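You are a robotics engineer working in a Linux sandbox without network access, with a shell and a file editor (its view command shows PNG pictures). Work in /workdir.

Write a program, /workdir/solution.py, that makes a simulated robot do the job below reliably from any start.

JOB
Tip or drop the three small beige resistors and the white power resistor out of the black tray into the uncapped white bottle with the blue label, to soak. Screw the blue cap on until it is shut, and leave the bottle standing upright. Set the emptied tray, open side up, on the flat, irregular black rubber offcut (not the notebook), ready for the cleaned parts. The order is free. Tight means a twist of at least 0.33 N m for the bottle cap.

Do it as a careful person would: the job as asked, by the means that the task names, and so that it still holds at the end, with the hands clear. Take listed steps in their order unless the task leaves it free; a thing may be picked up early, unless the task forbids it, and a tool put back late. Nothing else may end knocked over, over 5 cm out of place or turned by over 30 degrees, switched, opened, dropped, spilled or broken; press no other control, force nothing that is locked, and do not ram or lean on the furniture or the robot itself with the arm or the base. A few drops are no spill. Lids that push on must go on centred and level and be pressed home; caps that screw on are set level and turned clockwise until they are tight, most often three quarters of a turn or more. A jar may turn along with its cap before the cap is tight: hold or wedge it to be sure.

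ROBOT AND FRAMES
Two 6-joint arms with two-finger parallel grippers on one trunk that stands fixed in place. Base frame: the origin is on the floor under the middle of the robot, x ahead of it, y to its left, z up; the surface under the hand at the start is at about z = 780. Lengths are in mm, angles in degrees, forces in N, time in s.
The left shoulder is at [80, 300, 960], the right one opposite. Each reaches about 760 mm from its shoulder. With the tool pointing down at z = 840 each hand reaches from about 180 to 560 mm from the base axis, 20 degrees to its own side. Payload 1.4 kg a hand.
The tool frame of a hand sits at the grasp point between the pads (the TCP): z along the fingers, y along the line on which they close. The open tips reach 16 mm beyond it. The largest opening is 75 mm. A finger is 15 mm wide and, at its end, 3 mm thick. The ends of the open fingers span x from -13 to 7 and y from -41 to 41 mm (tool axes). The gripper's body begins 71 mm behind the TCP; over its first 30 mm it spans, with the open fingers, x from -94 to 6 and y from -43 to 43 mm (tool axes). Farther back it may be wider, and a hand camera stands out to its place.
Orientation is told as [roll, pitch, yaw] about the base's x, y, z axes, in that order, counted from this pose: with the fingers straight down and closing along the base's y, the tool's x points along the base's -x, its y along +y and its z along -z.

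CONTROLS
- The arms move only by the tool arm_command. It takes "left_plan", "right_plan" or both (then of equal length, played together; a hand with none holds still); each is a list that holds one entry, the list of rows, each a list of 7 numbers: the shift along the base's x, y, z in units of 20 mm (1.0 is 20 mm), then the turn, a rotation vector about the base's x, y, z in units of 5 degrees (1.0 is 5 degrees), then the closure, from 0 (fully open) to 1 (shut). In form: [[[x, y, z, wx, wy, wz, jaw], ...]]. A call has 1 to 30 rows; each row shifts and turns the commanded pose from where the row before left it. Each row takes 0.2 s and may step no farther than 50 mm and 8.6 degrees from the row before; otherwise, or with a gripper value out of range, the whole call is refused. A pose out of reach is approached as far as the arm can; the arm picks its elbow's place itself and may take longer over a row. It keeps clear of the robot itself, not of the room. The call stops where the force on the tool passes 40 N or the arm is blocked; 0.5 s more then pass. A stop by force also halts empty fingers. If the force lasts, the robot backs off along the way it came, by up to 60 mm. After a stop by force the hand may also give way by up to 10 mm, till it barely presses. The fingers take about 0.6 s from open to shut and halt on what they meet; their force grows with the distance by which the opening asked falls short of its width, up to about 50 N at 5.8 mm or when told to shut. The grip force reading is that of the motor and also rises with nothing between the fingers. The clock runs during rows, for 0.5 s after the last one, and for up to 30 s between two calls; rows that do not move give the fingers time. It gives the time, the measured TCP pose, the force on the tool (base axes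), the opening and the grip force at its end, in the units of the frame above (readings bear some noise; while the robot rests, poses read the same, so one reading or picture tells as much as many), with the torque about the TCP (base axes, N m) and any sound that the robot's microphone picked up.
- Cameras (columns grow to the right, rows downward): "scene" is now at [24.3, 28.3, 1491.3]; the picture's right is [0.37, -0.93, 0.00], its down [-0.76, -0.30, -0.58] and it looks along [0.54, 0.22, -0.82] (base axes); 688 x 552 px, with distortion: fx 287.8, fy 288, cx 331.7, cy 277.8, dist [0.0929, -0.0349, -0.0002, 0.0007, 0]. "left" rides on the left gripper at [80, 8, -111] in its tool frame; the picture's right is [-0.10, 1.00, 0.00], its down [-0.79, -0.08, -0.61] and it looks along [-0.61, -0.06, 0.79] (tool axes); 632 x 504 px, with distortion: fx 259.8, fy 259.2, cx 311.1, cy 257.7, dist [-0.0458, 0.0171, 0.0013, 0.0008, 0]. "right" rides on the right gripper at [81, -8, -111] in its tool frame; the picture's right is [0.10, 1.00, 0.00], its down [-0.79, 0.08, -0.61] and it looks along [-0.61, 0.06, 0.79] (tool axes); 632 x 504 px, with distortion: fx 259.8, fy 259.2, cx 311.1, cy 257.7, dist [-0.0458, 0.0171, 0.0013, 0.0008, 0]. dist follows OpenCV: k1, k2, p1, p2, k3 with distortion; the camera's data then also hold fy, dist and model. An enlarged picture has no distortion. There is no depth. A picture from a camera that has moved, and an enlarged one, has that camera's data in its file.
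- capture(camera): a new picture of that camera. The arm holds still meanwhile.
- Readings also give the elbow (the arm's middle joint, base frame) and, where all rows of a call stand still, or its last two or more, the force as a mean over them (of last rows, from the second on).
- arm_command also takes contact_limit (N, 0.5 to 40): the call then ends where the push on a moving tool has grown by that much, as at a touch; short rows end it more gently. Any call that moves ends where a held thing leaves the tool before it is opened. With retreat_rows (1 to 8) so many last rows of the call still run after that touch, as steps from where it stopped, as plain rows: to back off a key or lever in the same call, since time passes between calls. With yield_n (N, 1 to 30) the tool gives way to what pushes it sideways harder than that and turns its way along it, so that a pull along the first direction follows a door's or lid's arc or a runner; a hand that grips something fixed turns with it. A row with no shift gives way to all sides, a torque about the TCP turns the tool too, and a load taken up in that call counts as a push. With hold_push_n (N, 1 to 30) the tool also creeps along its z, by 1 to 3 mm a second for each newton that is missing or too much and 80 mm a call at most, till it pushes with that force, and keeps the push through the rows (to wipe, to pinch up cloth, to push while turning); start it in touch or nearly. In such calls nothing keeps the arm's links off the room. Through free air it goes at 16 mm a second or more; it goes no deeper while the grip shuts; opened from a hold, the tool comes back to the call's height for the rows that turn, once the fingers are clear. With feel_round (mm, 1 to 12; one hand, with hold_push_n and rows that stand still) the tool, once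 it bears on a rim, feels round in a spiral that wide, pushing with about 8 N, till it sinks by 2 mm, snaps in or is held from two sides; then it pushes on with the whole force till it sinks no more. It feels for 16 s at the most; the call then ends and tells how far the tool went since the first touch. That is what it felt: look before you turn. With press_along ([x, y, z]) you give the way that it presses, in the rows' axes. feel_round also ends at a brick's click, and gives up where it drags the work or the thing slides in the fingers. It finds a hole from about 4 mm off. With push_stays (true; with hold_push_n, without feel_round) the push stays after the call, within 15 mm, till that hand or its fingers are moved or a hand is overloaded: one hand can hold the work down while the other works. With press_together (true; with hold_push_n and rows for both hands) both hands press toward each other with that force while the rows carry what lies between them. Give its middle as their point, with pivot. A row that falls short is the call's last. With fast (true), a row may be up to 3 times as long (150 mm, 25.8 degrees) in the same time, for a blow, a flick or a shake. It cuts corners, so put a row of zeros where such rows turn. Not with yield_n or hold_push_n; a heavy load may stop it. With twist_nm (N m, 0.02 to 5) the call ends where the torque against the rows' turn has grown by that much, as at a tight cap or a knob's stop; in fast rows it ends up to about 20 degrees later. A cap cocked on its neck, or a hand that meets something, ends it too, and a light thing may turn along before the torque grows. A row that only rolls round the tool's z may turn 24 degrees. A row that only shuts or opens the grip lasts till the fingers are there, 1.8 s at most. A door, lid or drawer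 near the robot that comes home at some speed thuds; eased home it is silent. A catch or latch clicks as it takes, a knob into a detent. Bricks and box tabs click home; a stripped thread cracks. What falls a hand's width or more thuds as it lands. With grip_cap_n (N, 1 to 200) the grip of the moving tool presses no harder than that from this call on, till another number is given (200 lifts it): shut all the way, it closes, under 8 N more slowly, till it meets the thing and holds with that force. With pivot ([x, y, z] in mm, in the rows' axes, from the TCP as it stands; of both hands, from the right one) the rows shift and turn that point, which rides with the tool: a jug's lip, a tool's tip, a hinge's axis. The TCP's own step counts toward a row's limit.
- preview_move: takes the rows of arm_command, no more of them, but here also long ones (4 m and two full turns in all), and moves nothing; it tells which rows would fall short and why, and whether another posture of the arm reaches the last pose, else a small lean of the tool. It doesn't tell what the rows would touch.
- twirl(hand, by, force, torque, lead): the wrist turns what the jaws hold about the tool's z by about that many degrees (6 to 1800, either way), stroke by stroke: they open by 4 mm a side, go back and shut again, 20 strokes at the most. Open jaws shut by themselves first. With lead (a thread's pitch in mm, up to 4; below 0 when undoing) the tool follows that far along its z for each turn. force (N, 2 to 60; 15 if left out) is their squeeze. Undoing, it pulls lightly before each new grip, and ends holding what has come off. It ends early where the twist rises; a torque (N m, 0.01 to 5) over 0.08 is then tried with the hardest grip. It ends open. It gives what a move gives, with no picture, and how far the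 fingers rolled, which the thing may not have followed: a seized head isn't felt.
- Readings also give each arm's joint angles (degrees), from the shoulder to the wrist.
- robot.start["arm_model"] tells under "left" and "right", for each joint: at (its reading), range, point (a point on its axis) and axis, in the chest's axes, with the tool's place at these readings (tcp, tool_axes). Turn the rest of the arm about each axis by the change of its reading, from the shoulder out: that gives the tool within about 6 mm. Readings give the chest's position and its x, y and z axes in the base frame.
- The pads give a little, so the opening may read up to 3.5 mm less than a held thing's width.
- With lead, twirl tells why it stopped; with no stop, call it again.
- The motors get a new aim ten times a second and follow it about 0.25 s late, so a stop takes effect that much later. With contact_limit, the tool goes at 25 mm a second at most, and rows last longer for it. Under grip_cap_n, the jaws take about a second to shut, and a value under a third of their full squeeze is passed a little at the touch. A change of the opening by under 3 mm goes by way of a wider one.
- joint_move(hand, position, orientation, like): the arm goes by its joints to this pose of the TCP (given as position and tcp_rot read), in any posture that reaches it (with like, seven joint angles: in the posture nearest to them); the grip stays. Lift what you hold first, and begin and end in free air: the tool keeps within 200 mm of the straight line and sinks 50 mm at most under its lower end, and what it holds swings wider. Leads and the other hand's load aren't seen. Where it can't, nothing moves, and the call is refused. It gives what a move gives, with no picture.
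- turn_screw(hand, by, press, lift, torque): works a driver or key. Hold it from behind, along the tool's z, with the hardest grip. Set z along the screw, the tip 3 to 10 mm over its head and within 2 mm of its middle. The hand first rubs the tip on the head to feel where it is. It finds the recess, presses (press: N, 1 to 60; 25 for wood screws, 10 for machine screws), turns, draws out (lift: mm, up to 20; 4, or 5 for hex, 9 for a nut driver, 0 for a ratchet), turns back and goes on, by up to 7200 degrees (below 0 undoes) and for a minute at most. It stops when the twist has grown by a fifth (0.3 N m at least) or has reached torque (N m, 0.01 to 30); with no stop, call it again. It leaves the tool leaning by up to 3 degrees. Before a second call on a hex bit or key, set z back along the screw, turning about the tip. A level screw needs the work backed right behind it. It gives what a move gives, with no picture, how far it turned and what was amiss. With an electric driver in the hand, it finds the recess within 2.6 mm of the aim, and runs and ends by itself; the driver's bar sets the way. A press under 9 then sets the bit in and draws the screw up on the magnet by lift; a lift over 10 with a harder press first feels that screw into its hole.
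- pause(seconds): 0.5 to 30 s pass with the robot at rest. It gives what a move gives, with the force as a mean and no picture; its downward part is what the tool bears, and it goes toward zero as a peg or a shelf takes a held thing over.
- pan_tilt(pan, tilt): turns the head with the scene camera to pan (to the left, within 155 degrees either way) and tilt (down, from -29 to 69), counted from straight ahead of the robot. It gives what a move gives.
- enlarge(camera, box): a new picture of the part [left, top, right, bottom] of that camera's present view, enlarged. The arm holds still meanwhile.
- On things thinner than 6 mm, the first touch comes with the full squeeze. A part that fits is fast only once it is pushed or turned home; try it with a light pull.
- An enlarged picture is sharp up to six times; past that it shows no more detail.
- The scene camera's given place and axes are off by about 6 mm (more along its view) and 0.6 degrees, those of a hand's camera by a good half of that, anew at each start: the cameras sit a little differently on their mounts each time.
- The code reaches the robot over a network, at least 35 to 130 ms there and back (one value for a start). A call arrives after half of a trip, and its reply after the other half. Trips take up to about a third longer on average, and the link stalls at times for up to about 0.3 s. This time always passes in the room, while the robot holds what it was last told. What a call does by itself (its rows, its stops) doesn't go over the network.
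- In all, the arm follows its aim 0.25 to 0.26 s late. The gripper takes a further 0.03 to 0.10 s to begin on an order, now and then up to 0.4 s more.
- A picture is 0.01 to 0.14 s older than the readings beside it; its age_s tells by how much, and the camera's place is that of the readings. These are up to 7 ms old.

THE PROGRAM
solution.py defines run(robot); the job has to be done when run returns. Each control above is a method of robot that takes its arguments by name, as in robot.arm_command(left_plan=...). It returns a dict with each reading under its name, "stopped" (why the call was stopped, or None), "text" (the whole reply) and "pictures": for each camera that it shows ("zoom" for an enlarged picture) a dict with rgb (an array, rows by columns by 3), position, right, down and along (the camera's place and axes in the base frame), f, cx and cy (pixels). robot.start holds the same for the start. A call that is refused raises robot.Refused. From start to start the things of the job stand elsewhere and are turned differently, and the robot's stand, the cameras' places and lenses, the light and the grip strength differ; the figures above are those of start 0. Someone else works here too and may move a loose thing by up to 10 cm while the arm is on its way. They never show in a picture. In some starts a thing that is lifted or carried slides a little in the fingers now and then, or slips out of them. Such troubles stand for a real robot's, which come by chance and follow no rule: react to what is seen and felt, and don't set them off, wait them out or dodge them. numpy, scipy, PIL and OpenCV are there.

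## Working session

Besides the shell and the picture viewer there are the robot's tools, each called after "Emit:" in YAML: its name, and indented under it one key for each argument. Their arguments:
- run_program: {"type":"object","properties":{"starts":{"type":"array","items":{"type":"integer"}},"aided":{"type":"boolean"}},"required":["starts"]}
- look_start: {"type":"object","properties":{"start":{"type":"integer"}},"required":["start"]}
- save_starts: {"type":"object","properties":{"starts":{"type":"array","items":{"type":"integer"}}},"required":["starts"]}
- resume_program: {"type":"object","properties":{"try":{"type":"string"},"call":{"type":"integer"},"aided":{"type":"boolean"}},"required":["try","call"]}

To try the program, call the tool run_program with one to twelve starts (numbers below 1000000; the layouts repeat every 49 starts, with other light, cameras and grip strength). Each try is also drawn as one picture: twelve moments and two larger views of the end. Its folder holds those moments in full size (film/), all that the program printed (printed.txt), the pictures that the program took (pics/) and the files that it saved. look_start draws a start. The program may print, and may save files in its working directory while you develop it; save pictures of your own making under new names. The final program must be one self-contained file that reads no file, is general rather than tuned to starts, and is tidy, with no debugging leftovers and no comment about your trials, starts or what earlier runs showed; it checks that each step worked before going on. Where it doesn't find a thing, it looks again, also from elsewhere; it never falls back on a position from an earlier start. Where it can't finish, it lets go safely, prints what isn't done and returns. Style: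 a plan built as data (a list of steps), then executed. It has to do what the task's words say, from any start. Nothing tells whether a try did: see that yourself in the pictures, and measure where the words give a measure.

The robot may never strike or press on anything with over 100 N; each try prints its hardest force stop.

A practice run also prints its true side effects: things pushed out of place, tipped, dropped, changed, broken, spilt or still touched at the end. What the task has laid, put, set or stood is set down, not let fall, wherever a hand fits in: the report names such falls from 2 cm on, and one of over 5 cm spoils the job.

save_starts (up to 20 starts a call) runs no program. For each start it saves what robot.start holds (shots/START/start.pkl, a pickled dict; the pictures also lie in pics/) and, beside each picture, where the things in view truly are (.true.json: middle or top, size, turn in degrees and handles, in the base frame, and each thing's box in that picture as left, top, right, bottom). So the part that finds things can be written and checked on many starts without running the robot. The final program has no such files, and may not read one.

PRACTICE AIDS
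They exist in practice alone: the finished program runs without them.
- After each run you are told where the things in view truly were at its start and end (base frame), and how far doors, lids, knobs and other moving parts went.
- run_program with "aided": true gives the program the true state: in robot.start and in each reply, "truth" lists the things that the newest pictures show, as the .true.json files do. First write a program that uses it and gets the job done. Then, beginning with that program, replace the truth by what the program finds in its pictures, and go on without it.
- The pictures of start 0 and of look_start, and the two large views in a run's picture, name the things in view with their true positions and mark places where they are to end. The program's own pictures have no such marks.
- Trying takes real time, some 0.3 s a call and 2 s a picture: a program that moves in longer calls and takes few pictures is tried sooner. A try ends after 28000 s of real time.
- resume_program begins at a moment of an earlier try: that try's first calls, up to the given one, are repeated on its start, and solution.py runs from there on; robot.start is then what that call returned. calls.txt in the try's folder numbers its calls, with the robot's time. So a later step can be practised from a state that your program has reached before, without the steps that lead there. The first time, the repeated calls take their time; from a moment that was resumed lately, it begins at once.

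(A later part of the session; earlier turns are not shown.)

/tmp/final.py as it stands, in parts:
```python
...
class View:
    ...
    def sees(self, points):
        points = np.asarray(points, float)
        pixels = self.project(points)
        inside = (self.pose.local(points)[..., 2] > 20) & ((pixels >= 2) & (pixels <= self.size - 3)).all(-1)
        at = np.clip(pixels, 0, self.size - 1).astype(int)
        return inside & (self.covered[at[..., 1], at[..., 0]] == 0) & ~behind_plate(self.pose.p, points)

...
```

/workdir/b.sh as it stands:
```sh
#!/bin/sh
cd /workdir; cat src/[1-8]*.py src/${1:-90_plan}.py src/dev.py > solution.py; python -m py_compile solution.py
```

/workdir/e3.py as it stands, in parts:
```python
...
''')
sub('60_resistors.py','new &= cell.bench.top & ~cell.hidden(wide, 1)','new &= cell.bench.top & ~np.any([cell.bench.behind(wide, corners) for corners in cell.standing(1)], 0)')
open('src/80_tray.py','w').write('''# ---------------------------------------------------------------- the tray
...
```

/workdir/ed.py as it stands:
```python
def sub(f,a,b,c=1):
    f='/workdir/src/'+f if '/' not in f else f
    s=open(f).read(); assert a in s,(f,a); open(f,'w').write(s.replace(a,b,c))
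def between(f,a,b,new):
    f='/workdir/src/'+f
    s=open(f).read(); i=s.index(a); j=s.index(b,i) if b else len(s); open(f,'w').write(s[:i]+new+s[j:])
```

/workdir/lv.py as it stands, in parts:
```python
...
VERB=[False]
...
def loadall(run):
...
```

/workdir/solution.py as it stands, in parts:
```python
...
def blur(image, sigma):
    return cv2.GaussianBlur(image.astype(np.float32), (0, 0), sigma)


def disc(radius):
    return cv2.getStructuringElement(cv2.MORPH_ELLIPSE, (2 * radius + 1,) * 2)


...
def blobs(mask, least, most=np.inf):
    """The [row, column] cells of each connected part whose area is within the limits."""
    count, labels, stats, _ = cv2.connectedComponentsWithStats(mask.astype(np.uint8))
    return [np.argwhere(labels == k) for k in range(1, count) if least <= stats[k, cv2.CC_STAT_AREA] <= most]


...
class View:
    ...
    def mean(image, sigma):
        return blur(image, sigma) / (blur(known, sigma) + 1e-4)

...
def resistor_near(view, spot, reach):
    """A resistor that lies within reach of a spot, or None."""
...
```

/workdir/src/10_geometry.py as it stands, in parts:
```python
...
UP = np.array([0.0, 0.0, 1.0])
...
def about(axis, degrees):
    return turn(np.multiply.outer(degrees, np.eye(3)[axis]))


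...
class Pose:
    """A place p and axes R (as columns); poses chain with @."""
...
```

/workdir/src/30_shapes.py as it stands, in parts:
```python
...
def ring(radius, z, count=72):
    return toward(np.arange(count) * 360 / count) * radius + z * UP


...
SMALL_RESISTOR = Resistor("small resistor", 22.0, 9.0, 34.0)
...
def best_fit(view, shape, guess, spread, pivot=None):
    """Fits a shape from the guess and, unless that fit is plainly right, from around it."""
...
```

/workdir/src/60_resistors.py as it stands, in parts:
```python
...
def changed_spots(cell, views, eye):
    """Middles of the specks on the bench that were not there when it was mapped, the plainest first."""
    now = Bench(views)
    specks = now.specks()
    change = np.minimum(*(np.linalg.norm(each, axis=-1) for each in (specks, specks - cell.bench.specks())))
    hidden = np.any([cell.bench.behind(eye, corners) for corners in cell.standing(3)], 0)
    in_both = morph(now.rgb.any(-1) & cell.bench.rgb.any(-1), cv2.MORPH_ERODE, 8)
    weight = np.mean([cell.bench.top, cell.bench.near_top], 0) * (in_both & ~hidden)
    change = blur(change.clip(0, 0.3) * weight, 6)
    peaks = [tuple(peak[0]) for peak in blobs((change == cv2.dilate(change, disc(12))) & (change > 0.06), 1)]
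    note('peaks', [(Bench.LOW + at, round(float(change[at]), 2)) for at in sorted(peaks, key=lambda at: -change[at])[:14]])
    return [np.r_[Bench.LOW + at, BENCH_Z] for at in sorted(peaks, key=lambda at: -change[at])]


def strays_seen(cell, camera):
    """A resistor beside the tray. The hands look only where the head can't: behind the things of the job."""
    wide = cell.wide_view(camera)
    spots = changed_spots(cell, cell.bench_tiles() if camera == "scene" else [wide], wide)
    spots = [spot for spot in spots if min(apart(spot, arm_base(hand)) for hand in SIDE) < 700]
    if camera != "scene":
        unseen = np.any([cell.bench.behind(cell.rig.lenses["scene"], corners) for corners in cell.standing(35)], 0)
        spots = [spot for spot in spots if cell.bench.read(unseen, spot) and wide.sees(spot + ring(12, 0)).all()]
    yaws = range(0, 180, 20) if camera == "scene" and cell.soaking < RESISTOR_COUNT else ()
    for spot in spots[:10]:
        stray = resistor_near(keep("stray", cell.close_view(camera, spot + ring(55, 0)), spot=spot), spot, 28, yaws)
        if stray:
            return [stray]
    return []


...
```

```bash
cd /workdir && python - <<'EOF'
from ed import *
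sub('60_resistors.py','''    weight = np.mean([cell.bench.top, cell.bench.near_top], 0) * (in_both & ~hidden)
    change = blur(change.clip(0, 0.3) * weight, 6)
    peaks = [tuple(peak[0]) for peak in blobs((change == cv2.dilate(change, disc(12))) & (change > 0.06), 1)]
''','''    change = blur(change.clip(0, 0.3) * (cell.bench.near_top & in_both & ~hidden), 6)
    change *= (change == cv2.dilate(change, disc(12))) * np.where(cell.bench.top, 1.0, 0.55)
    peaks = [tuple(peak[0]) for peak in blobs(change > 0.06, 1)]
''')
EOF
time python t40.py | grep '\['; ./b.sh; echo "FORCE = {406:(CAP,2,0.5), 540:(SMALL_RESISTOR,2,0.5)}" ; tail -3 runs/024_start207/solution.py 2>/dev/null; ls runs/024_start207
```

```text
020_start10 . . . . . [ 187. -575.] . [ 263. -724.] . .
020_start11 . [356. -57.]
020_start14 . [ 589. -639.] .
020_start3 . . . . [ 593. -634.] .
020_start30 . . . . . [ 392. -587.] . . .
021_start66 . . . [ 404. -569.] [406. 536.]
021_start68 . . . . . [ 152. -603.] . [ 219. -769.] . [ 218. -738.]
021_start71 . [ 394. -587.] .
021_start85 . . . [ 285. -746.] .
021_start86 . . . [284. 119.]
022_start102 . . . . . . . . [350. 518.]
022_start104 . . . . . [242. 157.] [238. 210.] . [ 220. -409.] .
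022_start118 . . . [ 211. -749.] . . . . . .
022_start121 . . . [ 191. -598.] [ 261. -730.] . .
022_start129 . . . . . . . . [ 395. -576.]
022_start99 . . . . . . . [ 243. -760.] . .
023_start148 . . . . . [ 253. -789.] [ 178. -615.] . . .
023_start150 . . . . [ 593. -643.] . .
023_start166 . . . . . . . . . [541. -18.]
023_start173 . . . . . [344. 524.]
024_start198 . . [288. 212.] . . . . .
024_start206 . . . . . . [ 167. -585.] . [ 232. -737.] .
024_start207 . [348. -62.]
024_start210 . . . [ 397. -571.] . . .
024_start211 . . . [ 403. -569.]
024_start213 . . [ 398. -573.] [409. 537.]
024_start217 . [339. 106.] . .
024_start226 . . . . [ 395. -568.] . . .
FORCE = {406:(CAP,2,0.5), 540:(SMALL_RESISTOR,2,0.5)}
Arm.play = _forced_play
FORCE = {525:(CAP,1,0.8), 508:(CAP,2,0.3), 406:(CAP,2,0.55), 545:(CAP,2,0.85), 243:(TRAY,2,0.5), 626:(TRAY,2,0.5),
         523:(BOTTLE,2,0.5), 546:(CAPPED_BOTTLE,2,0.5), 488:(POWER_RESISTOR,3,0.5), 500:(SMALL_RESISTOR,1,0.8), 540:(SMALL_RESISTOR,4,0.5), 518:(SMALL_RESISTOR,2,0.5)}
calls.txt
film
film.png
log.pkl
pics
printed.txt
say.txt
solution.py
real	2m58.018s
user	5m43.676s
sys	0m5.527s
```

```bash
cd /workdir && cat > t41.py <<'EOF'
from lv import *
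D=loadall('24.217'); L=D['kept']
tiles=[l['view'] for l in L if l['name']=='map']
s=np.array([339,106,780.]); VERB[0]=True; ims=[]
for v in tiles[7:14]:
    if v.sees(s+ring(25,0)).all():
        for yaw in range(0,61,10):
            f=best_fit(v,SMALL_RESISTOR.top,Pose(s+4.5*UP,about(2,yaw)),[2.5,2.5,.5,.1,.1,4]); print(yaw,f)
            f=best_fit(v,SMALL_RESISTOR.top,Pose(s+4.5*UP,about(2,yaw)),[3,3,.5,.1,.1,7]); print('  ',f)
EOF
python t41.py; grep -n "^def best_fit" -B3 -A32 src/30_shapes.py
```

```text
0 Fit(pose=<[339.  107.9 784.5] x[1.0, -0.01, 0.0] z[-0.0, 0.0, 1.0]>, support=np.float64(0.44285714285714284))
   Fit(pose=<[339.  107.9 784.5] x[1.0, -0.02, 0.0] z[-0.0, 0.0, 1.0]>, support=np.float64(0.45714285714285713))
10 Fit(pose=<[338.1 107.1 784.5] x[0.98, 0.18, -0.0] z[0.0, 0.0, 1.0]>, support=np.float64(0.42857142857142855))
   Fit(pose=<[338.2 106.8 784.5] x[0.97, 0.24, 0.0] z[-0.0, 0.0, 1.0]>, support=np.float64(0.42857142857142855))
20 Fit(pose=<[339.2 105.  784.5] x[0.94, 0.34, -0.0] z[0.0, 0.0, 1.0]>, support=np.float64(0.5428571428571428))
   Fit(pose=<[337.3 108.8 784.5] x[0.87, 0.49, 0.0] z[-0.0, 0.0, 1.0]>, support=np.float64(0.9714285714285714))
30 Fit(pose=<[337.4 108.8 784.5] x[0.86, 0.52, 0.0] z[-0.0, 0.0, 1.0]>, support=np.float64(1.0))
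   Fit(pose=<[337.3 108.8 784.5] x[0.85, 0.52, 0.0] z[-0.0, -0.0, 1.0]>, support=np.float64(1.0))
40 Fit(pose=<[337.4 108.8 784.5] x[0.81, 0.58, 0.0] z[-0.0, -0.0, 1.0]>, support=np.float64(0.7857142857142857))
   Fit(pose=<[337.3 108.8 784.5] x[0.84, 0.54, 0.0] z[-0.0, -0.0, 1.0]>, support=np.float64(0.9571428571428572))
50 Fit(pose=<[338.8 106.8 784.5] x[0.64, 0.76, 0.0] z[-0.0, 0.0, 1.0]>, support=np.float64(0.4142857142857143))
   Fit(pose=<[338.9 106.8 784.5] x[0.65, 0.76, 0.0] z[-0.0, -0.0, 1.0]>, support=np.float64(0.4))
60 Fit(pose=<[339.2 106.8 784.5] x[0.5, 0.87, -0.0] z[0.0, 0.0, 1.0]>, support=np.float64(0.3380281690140845))
   Fit(pose=<[337.6 108.1 784.5] x[0.57, 0.82, 0.0] z[-0.0, -0.0, 1.0]>, support=np.float64(0.4084507042253521))
216-    return Fit(posed(state), support - 0.01 * max(state[:3] @ state[:3] - 4, 0))
217-
218-
219:def best_fit(view, shape, guess, spread, pivot=None):
220-    """Fits a shape from the guess and, unless that fit is plainly right, from around it."""
221-    spread, draw = np.array(spread, float), np.random.default_rng(2)
222-    reach = min(spread[:3].max(), 0.25 * np.ptp(shape.corners, axis=0)[:2].min() + 1)
223-    best = Fit(guess, 0.0)
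224-    for scatter, share in [(0, 1), (0, 0.4)] + [(0.4, 0.4), (0.9, 1)] * 6:
225-        shift = scatter * draw.uniform(-1, 1, 6) * spread
226-        fit = fit_outline(view, shape, guess, spread, share * reach, shift, pivot)
227-        if fit.support > best.support + 0.03:
228-            best = fit
229-        if best.support > 0.88:
230-            break
231-    return best
232-
233-
234-def surroundings(shape, pose, margin):
235-    return pose.at(shape.corners + margin * unit(shape.corners - shape.corners.mean(0)))
236-
237-
```

```bash
cd /workdir && sed -i 's/range(0, 180, 20) if camera/range(0, 180, 12) if camera/' src/60_resistors.py && cat > t41.py <<'EOF'
from lv import *
D=loadall('24.217'); L=D['kept']
tiles=[l['view'] for l in L if l['name']=='map']
s=np.array([339,106,780.])
for v in tiles[7:14]:
    if v.sees(s+ring(25,0)).all(): print(resistor_near(v,s,28,range(0,180,12)))
EOF
python t41.py; ./b.sh; echo "FORCE = {508:(CAP,2,0.3), 406:(CAP,2,0.55), 540:(SMALL_RESISTOR,4,0.5)}" >> solution.py; python -m py_compile solution.py
```

```text
Thing(shape=<lv.Resistor object at 0x7f987ae234d0>, pose=<[337.4 108.8 784.5] x[0.84, 0.55, 0.0] z[-0.0, -0.0, 1.0]>)
```

Emit:
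run_program:
  starts: [205,207,217,246,249,250,251,262,265,268,272,283]
  aided: true

```text
start 205: the program ran to its end; ended at 1026 s after 905 calls; force stops 0; side effects: alcohol/cap tipped; picture: runs/025_start205/film.png
truly, at the start (base frame, mm): small resistor middle [490.0, -312.0, 788.0], turned -157.0 degrees; alcohol bottle middle [410.0, 141.0, 852.0], turned 34.0 degrees; small resistor middle [500.0, -335.0, 788.0], turned -157.0 degrees; small resistor middle [520.0, -381.0, 788.0], turned -157.0 degrees; power resistor middle [510.0, -358.0, 789.0], turned -157.0 degrees; screw tray middle [508.0, -353.0, 788.0], turned -157.0 degrees; antistatic rubber offcut middle [455.0, -111.0, 781.0], turned -90.0 degrees; bottle cap middle [520.0, 160.0, 787.0], turned -90.0 degrees; black test probe middle [530.0, -794.0, 790.0], turned -87.0 degrees; red test probe middle [530.0, -821.0, 790.0], turned -87.0 degrees; notebook middle [770.0, 211.0, 786.0], turned -77.0 degrees; marker pen middle [695.0, 21.0, 789.0], turned 28.0 degrees; blackened fuse middle [670.0, -500.0, 783.0], turned 10.0 degrees; empty antistatic bag middle [500.0, -125.0, 784.0], turned -52.0 degrees
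truly, at the end (base frame, mm): alcohol bottle middle [403.0, 147.0, 852.0], turned 40.0 degrees; screw tray middle [446.0, -100.0, 794.0], turned -90.0 degrees; antistatic rubber offcut middle [455.0, -111.0, 781.0], turned -90.0 degrees
Trying to lay the cap on the bottle: the left hand was stopped: forced drop.
Trying to lay the cap on the bottle: the cap does not go over the bottle's neck.
Trying to lay the cap on the bottle: the cap does not go over the bottle's neck.
Trying to lay the cap on the bottle: the cap does not go over the bottle's neck.
Trying to lay the cap on the bottle: the cap does not go over the bottle's neck.
Not done: lay the cap on the bottle; screw the cap tight.

start 207: the program ran to its end; ended at 637 s after 474 calls; force stops 0; side effects: none; picture: runs/025_start207/film.png
truly, at the start (base frame, mm): small resistor middle [446.0, -140.0, 788.0], turned 63.0 degrees; alcohol bottle middle [360.0, 195.0, 852.0], turned -26.0 degrees; small resistor middle [424.0, -128.0, 788.0], turned 63.0 degrees; small resistor middle [379.0, -105.0, 788.0], turned 63.0 degrees; power resistor middle [402.0, -117.0, 789.0], turned 63.0 degrees; screw tray middle [406.0, -119.0, 788.0], turned 63.0 degrees; antistatic rubber offcut middle [455.0, 49.0, 781.0], turned -90.0 degrees; bottle cap middle [520.0, 210.0, 787.0], turned -90.0 degrees; empty antistatic bag middle [500.0, 35.0, 784.0], turned -52.0 degrees; marker pen middle [695.0, 181.0, 789.0], turned 28.0 degrees; nine volt battery middle [710.0, -159.0, 804.0], turned -102.0 degrees; glass fuse middle [680.0, -550.0, 783.0], turned -20.0 degrees; notebook middle [770.0, 371.0, 786.0], turned -77.0 degrees; pliers middle [773.0, 89.0, 788.0], turned 18.0 degrees
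truly, at the end (base frame, mm): alcohol bottle middle [363.0, 198.0, 852.0], turned -26.0 degrees; screw tray middle [447.0, 58.0, 794.0], turned 90.0 degrees; antistatic rubber offcut middle [455.0, 49.0, 781.0], turned -90.0 degrees
Trying to lay the cap on the bottle: the left hand was stopped: forced drop.
Done. Both hands felt a twist of at least 0.54 N m on the cap.

start 217: the program ran to its end; ended at 732 s after 545 calls; force stops 0; side effects: none; picture: runs/025_start217/film.png
truly, at the start (base frame, mm): small resistor middle [538.0, -200.0, 788.0], turned -178.0 degrees; alcohol bottle middle [408.0, 233.0, 852.0], turned -84.0 degrees; small resistor middle [539.0, -225.0, 788.0], turned -178.0 degrees; small resistor middle [541.0, -275.0, 788.0], turned -178.0 degrees; power resistor middle [540.0, -250.0, 789.0], turned -178.0 degrees; screw tray middle [540.0, -245.0, 788.0], turned -178.0 degrees; antistatic rubber offcut middle [455.0, 20.0, 781.0], turned -90.0 degrees; bottle cap middle [520.0, 210.0, 787.0], turned -90.0 degrees; empty antistatic bag middle [500.0, 6.0, 784.0], turned -52.0 degrees; nine volt battery middle [710.0, -188.0, 804.0], turned -102.0 degrees; glass fuse middle [680.0, -550.0, 783.0], turned -20.0 degrees; marker pen middle [695.0, 152.0, 789.0], turned 28.0 degrees; circuit board middle [770.0, -490.0, 787.0], turned -96.0 degrees
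truly, at the end (base frame, mm): alcohol bottle middle [404.0, 237.0, 852.0], turned -84.0 degrees; screw tray middle [449.0, 30.0, 794.0], turned -90.0 degrees; antistatic rubber offcut middle [457.0, 20.0, 781.0], turned -90.0 degrees
truly, parts that move: spray button slides from 0 (shut) to 6 (open) mm: -0 at the start, -0 to -0 on the way, -0 at the end
Trying to drop the resistors into the bottle: the right hand was stopped: forced drop.
Done. Both hands felt a twist of at least 0.53 N m on the cap.

start 246: the program ran to its end; ended at 689 s after 526 calls; force stops 0; side effects: none; picture: runs/025_start246/film.png
truly, at the start (base frame, mm): small resistor middle [423.0, -436.0, 788.0], turned 70.0 degrees; alcohol bottle middle [584.0, 4.0, 852.0], turned -153.0 degrees; small resistor middle [400.0, -428.0, 788.0], turned 70.0 degrees; small resistor middle [353.0, -410.0, 788.0], turned 70.0 degrees; power resistor middle [376.0, -419.0, 789.0], turned 70.0 degrees; screw tray middle [381.0, -421.0, 788.0], turned 70.0 degrees; antistatic rubber offcut middle [420.0, -223.0, 781.0], turned -135.0 degrees; blackened fuse middle [191.0, -757.0, 783.0], turned -35.0 degrees; glass fuse middle [127.0, -834.0, 783.0], turned -65.0 degrees; circuit board middle [233.0, -856.0, 787.0], turned -141.0 degrees; lithium cell middle [418.0, -783.0, 794.0], turned -131.0 degrees; cell tray middle [410.0, -792.0, 788.0], turned -131.0 degrees; nine volt battery middle [453.0, -551.0, 804.0], turned -147.0 degrees; lithium cell middle [435.0, -764.0, 794.0], turned -131.0 degrees; circuit board middle [57.0, -1047.0, 789.0], turned -141.0 degrees; cross screwdriver middle [595.0, -508.0, 795.0], turned -73.0 degrees
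truly, at the end (base frame, mm): alcohol bottle middle [565.0, -5.0, 852.0], turned -154.0 degrees; screw tray middle [418.0, -210.0, 794.0], turned 45.0 degrees; antistatic rubber offcut middle [420.0, -223.0, 781.0], turned -135.0 degrees
truly, parts that move: spray button slides from 0 (shut) to 6 (open) mm: -0 at the start, -0 to -0 on the way, -0 at the end
Done. Both hands felt a twist of at least 0.57 N m on the cap.

start 249: the program ran to its end; ended at 639 s after 472 calls; force stops 0; side effects: none; picture: runs/025_start249/film.png
truly, at the start (base frame, mm): small resistor middle [507.0, -113.0, 788.0], turned -144.0 degrees; alcohol bottle middle [431.0, 299.0, 852.0], turned 26.0 degrees; small resistor middle [522.0, -133.0, 788.0], turned -144.0 degrees; small resistor middle [552.0, -173.0, 788.0], turned -144.0 degrees; power resistor middle [537.0, -153.0, 789.0], turned -144.0 degrees; screw tray middle [534.0, -149.0, 788.0], turned -144.0 degrees; antistatic rubber offcut middle [455.0, 91.0, 781.0], turned -90.0 degrees; bottle cap middle [520.0, 260.0, 787.0], turned -90.0 degrees; empty antistatic bag middle [500.0, 77.0, 784.0], turned -52.0 degrees; blackened fuse middle [670.0, -400.0, 783.0], turned 10.0 degrees; marker pen middle [695.0, 223.0, 789.0], turned 28.0 degrees; nine volt battery middle [710.0, -117.0, 804.0], turned -102.0 degrees; notebook middle [770.0, 413.0, 786.0], turned -77.0 degrees; circuit board middle [770.0, -440.0, 787.0], turned -96.0 degrees; pliers middle [773.0, 131.0, 788.0], turned 18.0 degrees
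truly, at the end (base frame, mm): alcohol bottle middle [431.0, 300.0, 852.0], turned 25.0 degrees; screw tray middle [447.0, 102.0, 794.0], turned -91.0 degrees; antistatic rubber offcut middle [455.0, 91.0, 781.0], turned -90.0 degrees
truly, parts that move: spray button slides from 0 (shut) to 6 (open) mm: -0 at the start, -0 to -0 on the way, -0 at the end
Done. Both hands felt a twist of at least 0.42 N m on the cap.

start 250: the program ran to its end; ended at 638 s after 465 calls; force stops 0; side effects: none; picture: runs/025_start250/film.png
truly, at the start (base frame, mm): small resistor middle [547.0, -151.0, 788.0], turned 114.0 degrees; alcohol bottle middle [470.0, 182.0, 852.0], turned 115.0 degrees; small resistor middle [524.0, -162.0, 788.0], turned 114.0 degrees; small resistor middle [479.0, -182.0, 788.0], turned 114.0 degrees; power resistor middle [501.0, -172.0, 789.0], turned 114.0 degrees; screw tray middle [506.0, -170.0, 788.0], turned 114.0 degrees; antistatic rubber offcut middle [462.0, -12.0, 781.0], turned -90.0 degrees; bottle cap middle [570.0, 210.0, 787.0], turned -90.0 degrees; empty antistatic bag middle [507.0, -26.0, 784.0], turned -52.0 degrees; nine volt battery middle [717.0, -220.0, 804.0], turned -102.0 degrees; marker pen middle [702.0, 120.0, 789.0], turned 28.0 degrees; notebook middle [777.0, 310.0, 786.0], turned -77.0 degrees; cross screwdriver middle [787.0, -90.0, 795.0], turned -28.0 degrees
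truly, at the end (base frame, mm): alcohol bottle middle [469.0, 186.0, 852.0], turned 115.0 degrees; screw tray middle [454.0, -2.0, 794.0], turned 89.0 degrees; antistatic rubber offcut middle [462.0, -12.0, 781.0], turned -90.0 degrees
Done. Both hands felt a twist of at least 0.49 N m on the cap.

start 251: the program ran to its end; ended at 748 s after 574 calls; force stops 0; side effects: none; picture: runs/025_start251/film.png
truly, at the start (base frame, mm): small resistor middle [520.0, -132.0, 788.0], turned 178.0 degrees; alcohol bottle middle [276.0, 206.0, 852.0], turned -143.0 degrees; small resistor middle [519.0, -157.0, 788.0], turned 178.0 degrees; small resistor middle [517.0, -207.0, 788.0], turned 178.0 degrees; power resistor middle [518.0, -182.0, 789.0], turned 178.0 degrees; screw tray middle [518.0, -177.0, 788.0], turned 178.0 degrees; antistatic rubber offcut middle [355.0, 15.0, 781.0], turned -90.0 degrees; bottle cap middle [420.0, 110.0, 787.0], turned -90.0 degrees; nine volt battery middle [610.0, -193.0, 804.0], turned -102.0 degrees; marker pen middle [595.0, 147.0, 789.0], turned 28.0 degrees; notebook middle [670.0, 337.0, 786.0], turned -77.0 degrees; empty antistatic bag middle [400.0, 1.0, 784.0], turned -52.0 degrees; blackened fuse middle [570.0, -550.0, 783.0], turned 10.0 degrees; lithium cell middle [747.0, -383.0, 794.0], turned -86.0 degrees; cross screwdriver middle [680.0, -63.0, 795.0], turned -28.0 degrees; lithium cell middle [749.0, -408.0, 794.0], turned -86.0 degrees
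truly, at the end (base frame, mm): alcohol bottle middle [299.0, 196.0, 852.0], turned -143.0 degrees; screw tray middle [344.0, 25.0, 793.0], turned 90.0 degrees; antistatic rubber offcut middle [355.0, 15.0, 781.0], turned -90.0 degrees
truly, parts that move: spray button slides from 0 (shut) to 6 (open) mm: -0 at the start, -0 to -0 on the way, -0 at the end
Done. Both hands felt a twist of at least 0.53 N m on the cap.

start 262: the program ran to its end; ended at 622 s after 483 calls; force stops 0; side effects: none; picture: runs/025_start262/film.png
truly, at the start (base frame, mm): small resistor middle [544.0, -246.0, 788.0], turned 77.0 degrees; alcohol bottle middle [453.0, 166.0, 852.0], turned 78.0 degrees; small resistor middle [519.0, -241.0, 788.0], turned 77.0 degrees; small resistor middle [471.0, -229.0, 788.0], turned 77.0 degrees; power resistor middle [495.0, -235.0, 789.0], turned 77.0 degrees; screw tray middle [500.0, -236.0, 788.0], turned 77.0 degrees; antistatic rubber offcut middle [463.0, -12.0, 781.0], turned -90.0 degrees; bottle cap middle [570.0, 210.0, 787.0], turned -90.0 degrees; empty antistatic bag middle [508.0, -26.0, 784.0], turned -52.0 degrees; nine volt battery middle [718.0, -220.0, 804.0], turned -102.0 degrees; marker pen middle [703.0, 120.0, 789.0], turned 28.0 degrees; notebook middle [778.0, 310.0, 786.0], turned -77.0 degrees; cross screwdriver middle [788.0, -90.0, 795.0], turned -28.0 degrees
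truly, at the end (base frame, mm): alcohol bottle middle [451.0, 168.0, 852.0], turned 76.0 degrees; screw tray middle [453.0, -2.0, 794.0], turned 90.0 degrees; antistatic rubber offcut middle [463.0, -12.0, 781.0], turned -90.0 degrees
Done. Both hands felt a twist of at least 0.46 N m on the cap.

start 265: the program ran to its end; ended at 677 s after 506 calls; force stops 1, the hardest at 40 N; side effects: none; picture: runs/025_start265/film.png
truly, at the start (base frame, mm): small resistor middle [176.0, -532.0, 788.0], turned -79.0 degrees; alcohol bottle middle [441.0, -82.0, 852.0], turned -123.0 degrees; small resistor middle [201.0, -527.0, 788.0], turned -79.0 degrees; small resistor middle [250.0, -517.0, 788.0], turned -79.0 degrees; power resistor middle [226.0, -522.0, 789.0], turned -79.0 degrees; screw tray middle [221.0, -523.0, 788.0], turned -79.0 degrees; antistatic rubber offcut middle [300.0, -343.0, 781.0], turned -135.0 degrees; nine volt battery middle [333.0, -671.0, 804.0], turned -147.0 degrees; blackened fuse middle [120.0, -827.0, 783.0], turned -35.0 degrees; lithium cell middle [364.0, -834.0, 794.0], turned -131.0 degrees; lithium cell middle [348.0, -853.0, 794.0], turned -131.0 degrees; cell tray middle [339.0, -863.0, 788.0], turned -131.0 degrees; cross screwdriver middle [474.0, -629.0, 795.0], turned -73.0 degrees; empty antistatic bag middle [321.0, -385.0, 784.0], turned -97.0 degrees; circuit board middle [163.0, -926.0, 787.0], turned -141.0 degrees; glass fuse middle [57.0, -905.0, 783.0], turned -65.0 degrees
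truly, at the end (base frame, mm): small resistor middle [445.0, -80.0, 797.0], turned -55.0 degrees; alcohol bottle middle [439.0, -84.0, 852.0], turned -124.0 degrees; small resistor middle [446.0, -84.0, 788.0], turned -45.0 degrees; small resistor middle [449.0, -70.0, 788.0], turned -41.0 degrees; power resistor middle [435.0, -98.0, 814.0], turned -113.0 degrees; screw tray middle [303.0, -325.0, 793.0], turned -136.0 degrees; antistatic rubber offcut middle [300.0, -343.0, 781.0], turned -135.0 degrees
truly, parts that move: spray button slides from 0 (shut) to 6 (open) mm: -0 at the start, -0 to -0 on the way, -0 at the end
Done. Both hands felt a twist of at least 0.46 N m on the cap.

start 268: the program ran to its end; ended at 632 s after 451 calls; force stops 0; side effects: none; picture: runs/025_start268/film.png
truly, at the start (base frame, mm): small resistor middle [221.0, -418.0, 788.0], turned -165.0 degrees; alcohol bottle middle [419.0, -26.0, 852.0], turned 16.0 degrees; screw tray middle [232.0, -461.0, 788.0], turned -165.0 degrees; antistatic rubber offcut middle [303.0, -269.0, 781.0], turned -135.0 degrees; empty antistatic bag middle [325.0, -311.0, 784.0], turned -97.0 degrees; bottle cap middle [481.0, -184.0, 787.0], turned -135.0 degrees; marker pen middle [566.0, -346.0, 789.0], turned -17.0 degrees; pliers middle [557.0, -466.0, 788.0], turned -27.0 degrees; cross screwdriver middle [478.0, -554.0, 795.0], turned -73.0 degrees; notebook middle [754.0, -264.0, 786.0], turned -122.0 degrees; insulating tape middle [528.0, -717.0, 789.0], turned -135.0 degrees
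truly, at the end (base frame, mm): small resistor middle [435.0, -8.0, 801.0], turned -47.0 degrees; alcohol bottle middle [420.0, -22.0, 852.0], turned 13.0 degrees; small resistor middle [421.0, -4.0, 788.0], turned -4.0 degrees; small resistor middle [426.0, -13.0, 806.0], turned -45.0 degrees; power resistor middle [419.0, -23.0, 801.0], turned 26.0 degrees; screw tray middle [304.0, -257.0, 794.0], turned -136.0 degrees; antistatic rubber offcut middle [303.0, -269.0, 781.0], turned -135.0 degrees; circuit board middle [163.0, -856.0, 787.0], turned -141.0 degrees
truly, parts that move: spray button slides from 0 (shut) to 6 (open) mm: -0 at the start, -0 to -0 on the way, -0 at the end
Done. Both hands felt a twist of at least 0.50 N m on the cap.

start 272: the program ran to its end; ended at 661 s after 519 calls; force stops 0; side effects: none; picture: runs/025_start272/film.png
truly, at the start (base frame, mm): small resistor middle [411.0, -303.0, 788.0], turned -33.0 degrees; alcohol bottle middle [433.0, 187.0, 852.0], turned -1.0 degrees; small resistor middle [424.0, -282.0, 788.0], turned -33.0 degrees; small resistor middle [451.0, -240.0, 788.0], turned -33.0 degrees; power resistor middle [438.0, -261.0, 789.0], turned -33.0 degrees; screw tray middle [435.0, -265.0, 788.0], turned -33.0 degrees; antistatic rubber offcut middle [422.0, -12.0, 781.0], turned -90.0 degrees; bottle cap middle [520.0, 210.0, 787.0], turned -90.0 degrees; empty antistatic bag middle [467.0, -26.0, 784.0], turned -52.0 degrees; nine volt battery middle [677.0, -220.0, 804.0], turned -102.0 degrees; marker pen middle [662.0, 120.0, 789.0], turned 28.0 degrees; notebook middle [737.0, 310.0, 786.0], turned -77.0 degrees; glass fuse middle [680.0, -550.0, 783.0], turned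 -20.0 degrees; cross screwdriver middle [747.0, -90.0, 795.0], turned -28.0 degrees; pliers middle [740.0, 28.0, 788.0], turned 18.0 degrees
truly, at the end (base frame, mm): alcohol bottle middle [411.0, 190.0, 852.0], turned -4.0 degrees; screw tray middle [412.0, -2.0, 794.0], turned -92.0 degrees; antistatic rubber offcut middle [422.0, -12.0, 781.0], turned -90.0 degrees
Done. Both hands felt a twist of at least 0.46 N m on the cap.

start 283: the program ran to its end; ended at 712 s after 505 calls; force stops 0; side effects: none; picture: runs/025_start283/film.png
truly, at the start (base frame, mm): small resistor middle [485.0, -200.0, 788.0], turned 161.0 degrees; alcohol bottle middle [386.0, 137.0, 852.0], turned -62.0 degrees; small resistor middle [477.0, -223.0, 788.0], turned 161.0 degrees; small resistor middle [460.0, -270.0, 788.0], turned 161.0 degrees; power resistor middle [468.0, -247.0, 789.0], turned 161.0 degrees; screw tray middle [470.0, -242.0, 788.0], turned 161.0 degrees; antistatic rubber offcut middle [405.0, -18.0, 781.0], turned -90.0 degrees; bottle cap middle [470.0, 160.0, 787.0], turned -90.0 degrees; nine volt battery middle [660.0, -226.0, 804.0], turned -102.0 degrees; empty antistatic bag middle [450.0, -32.0, 784.0], turned -52.0 degrees; blackened fuse middle [620.0, -500.0, 783.0], turned 10.0 degrees; marker pen middle [645.0, 114.0, 789.0], turned 28.0 degrees; notebook middle [720.0, 304.0, 786.0], turned -77.0 degrees; glass fuse middle [630.0, -600.0, 783.0], turned -20.0 degrees; cross screwdriver middle [730.0, -96.0, 795.0], turned -28.0 degrees; lithium cell middle [797.0, -333.0, 794.0], turned -86.0 degrees
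truly, at the end (base frame, mm): alcohol bottle middle [364.0, 139.0, 852.0], turned -62.0 degrees; screw tray middle [396.0, -4.0, 793.0], turned 89.0 degrees; antistatic rubber offcut middle [405.0, -18.0, 781.0], turned -90.0 degrees
truly, parts that move: spray button slides from 0 (shut) to 6 (open) mm: -0 at the start, -0 to -0 on the way, -0 at the end
Done. Both hands felt a twist of at least 0.49 N m on the cap.
```

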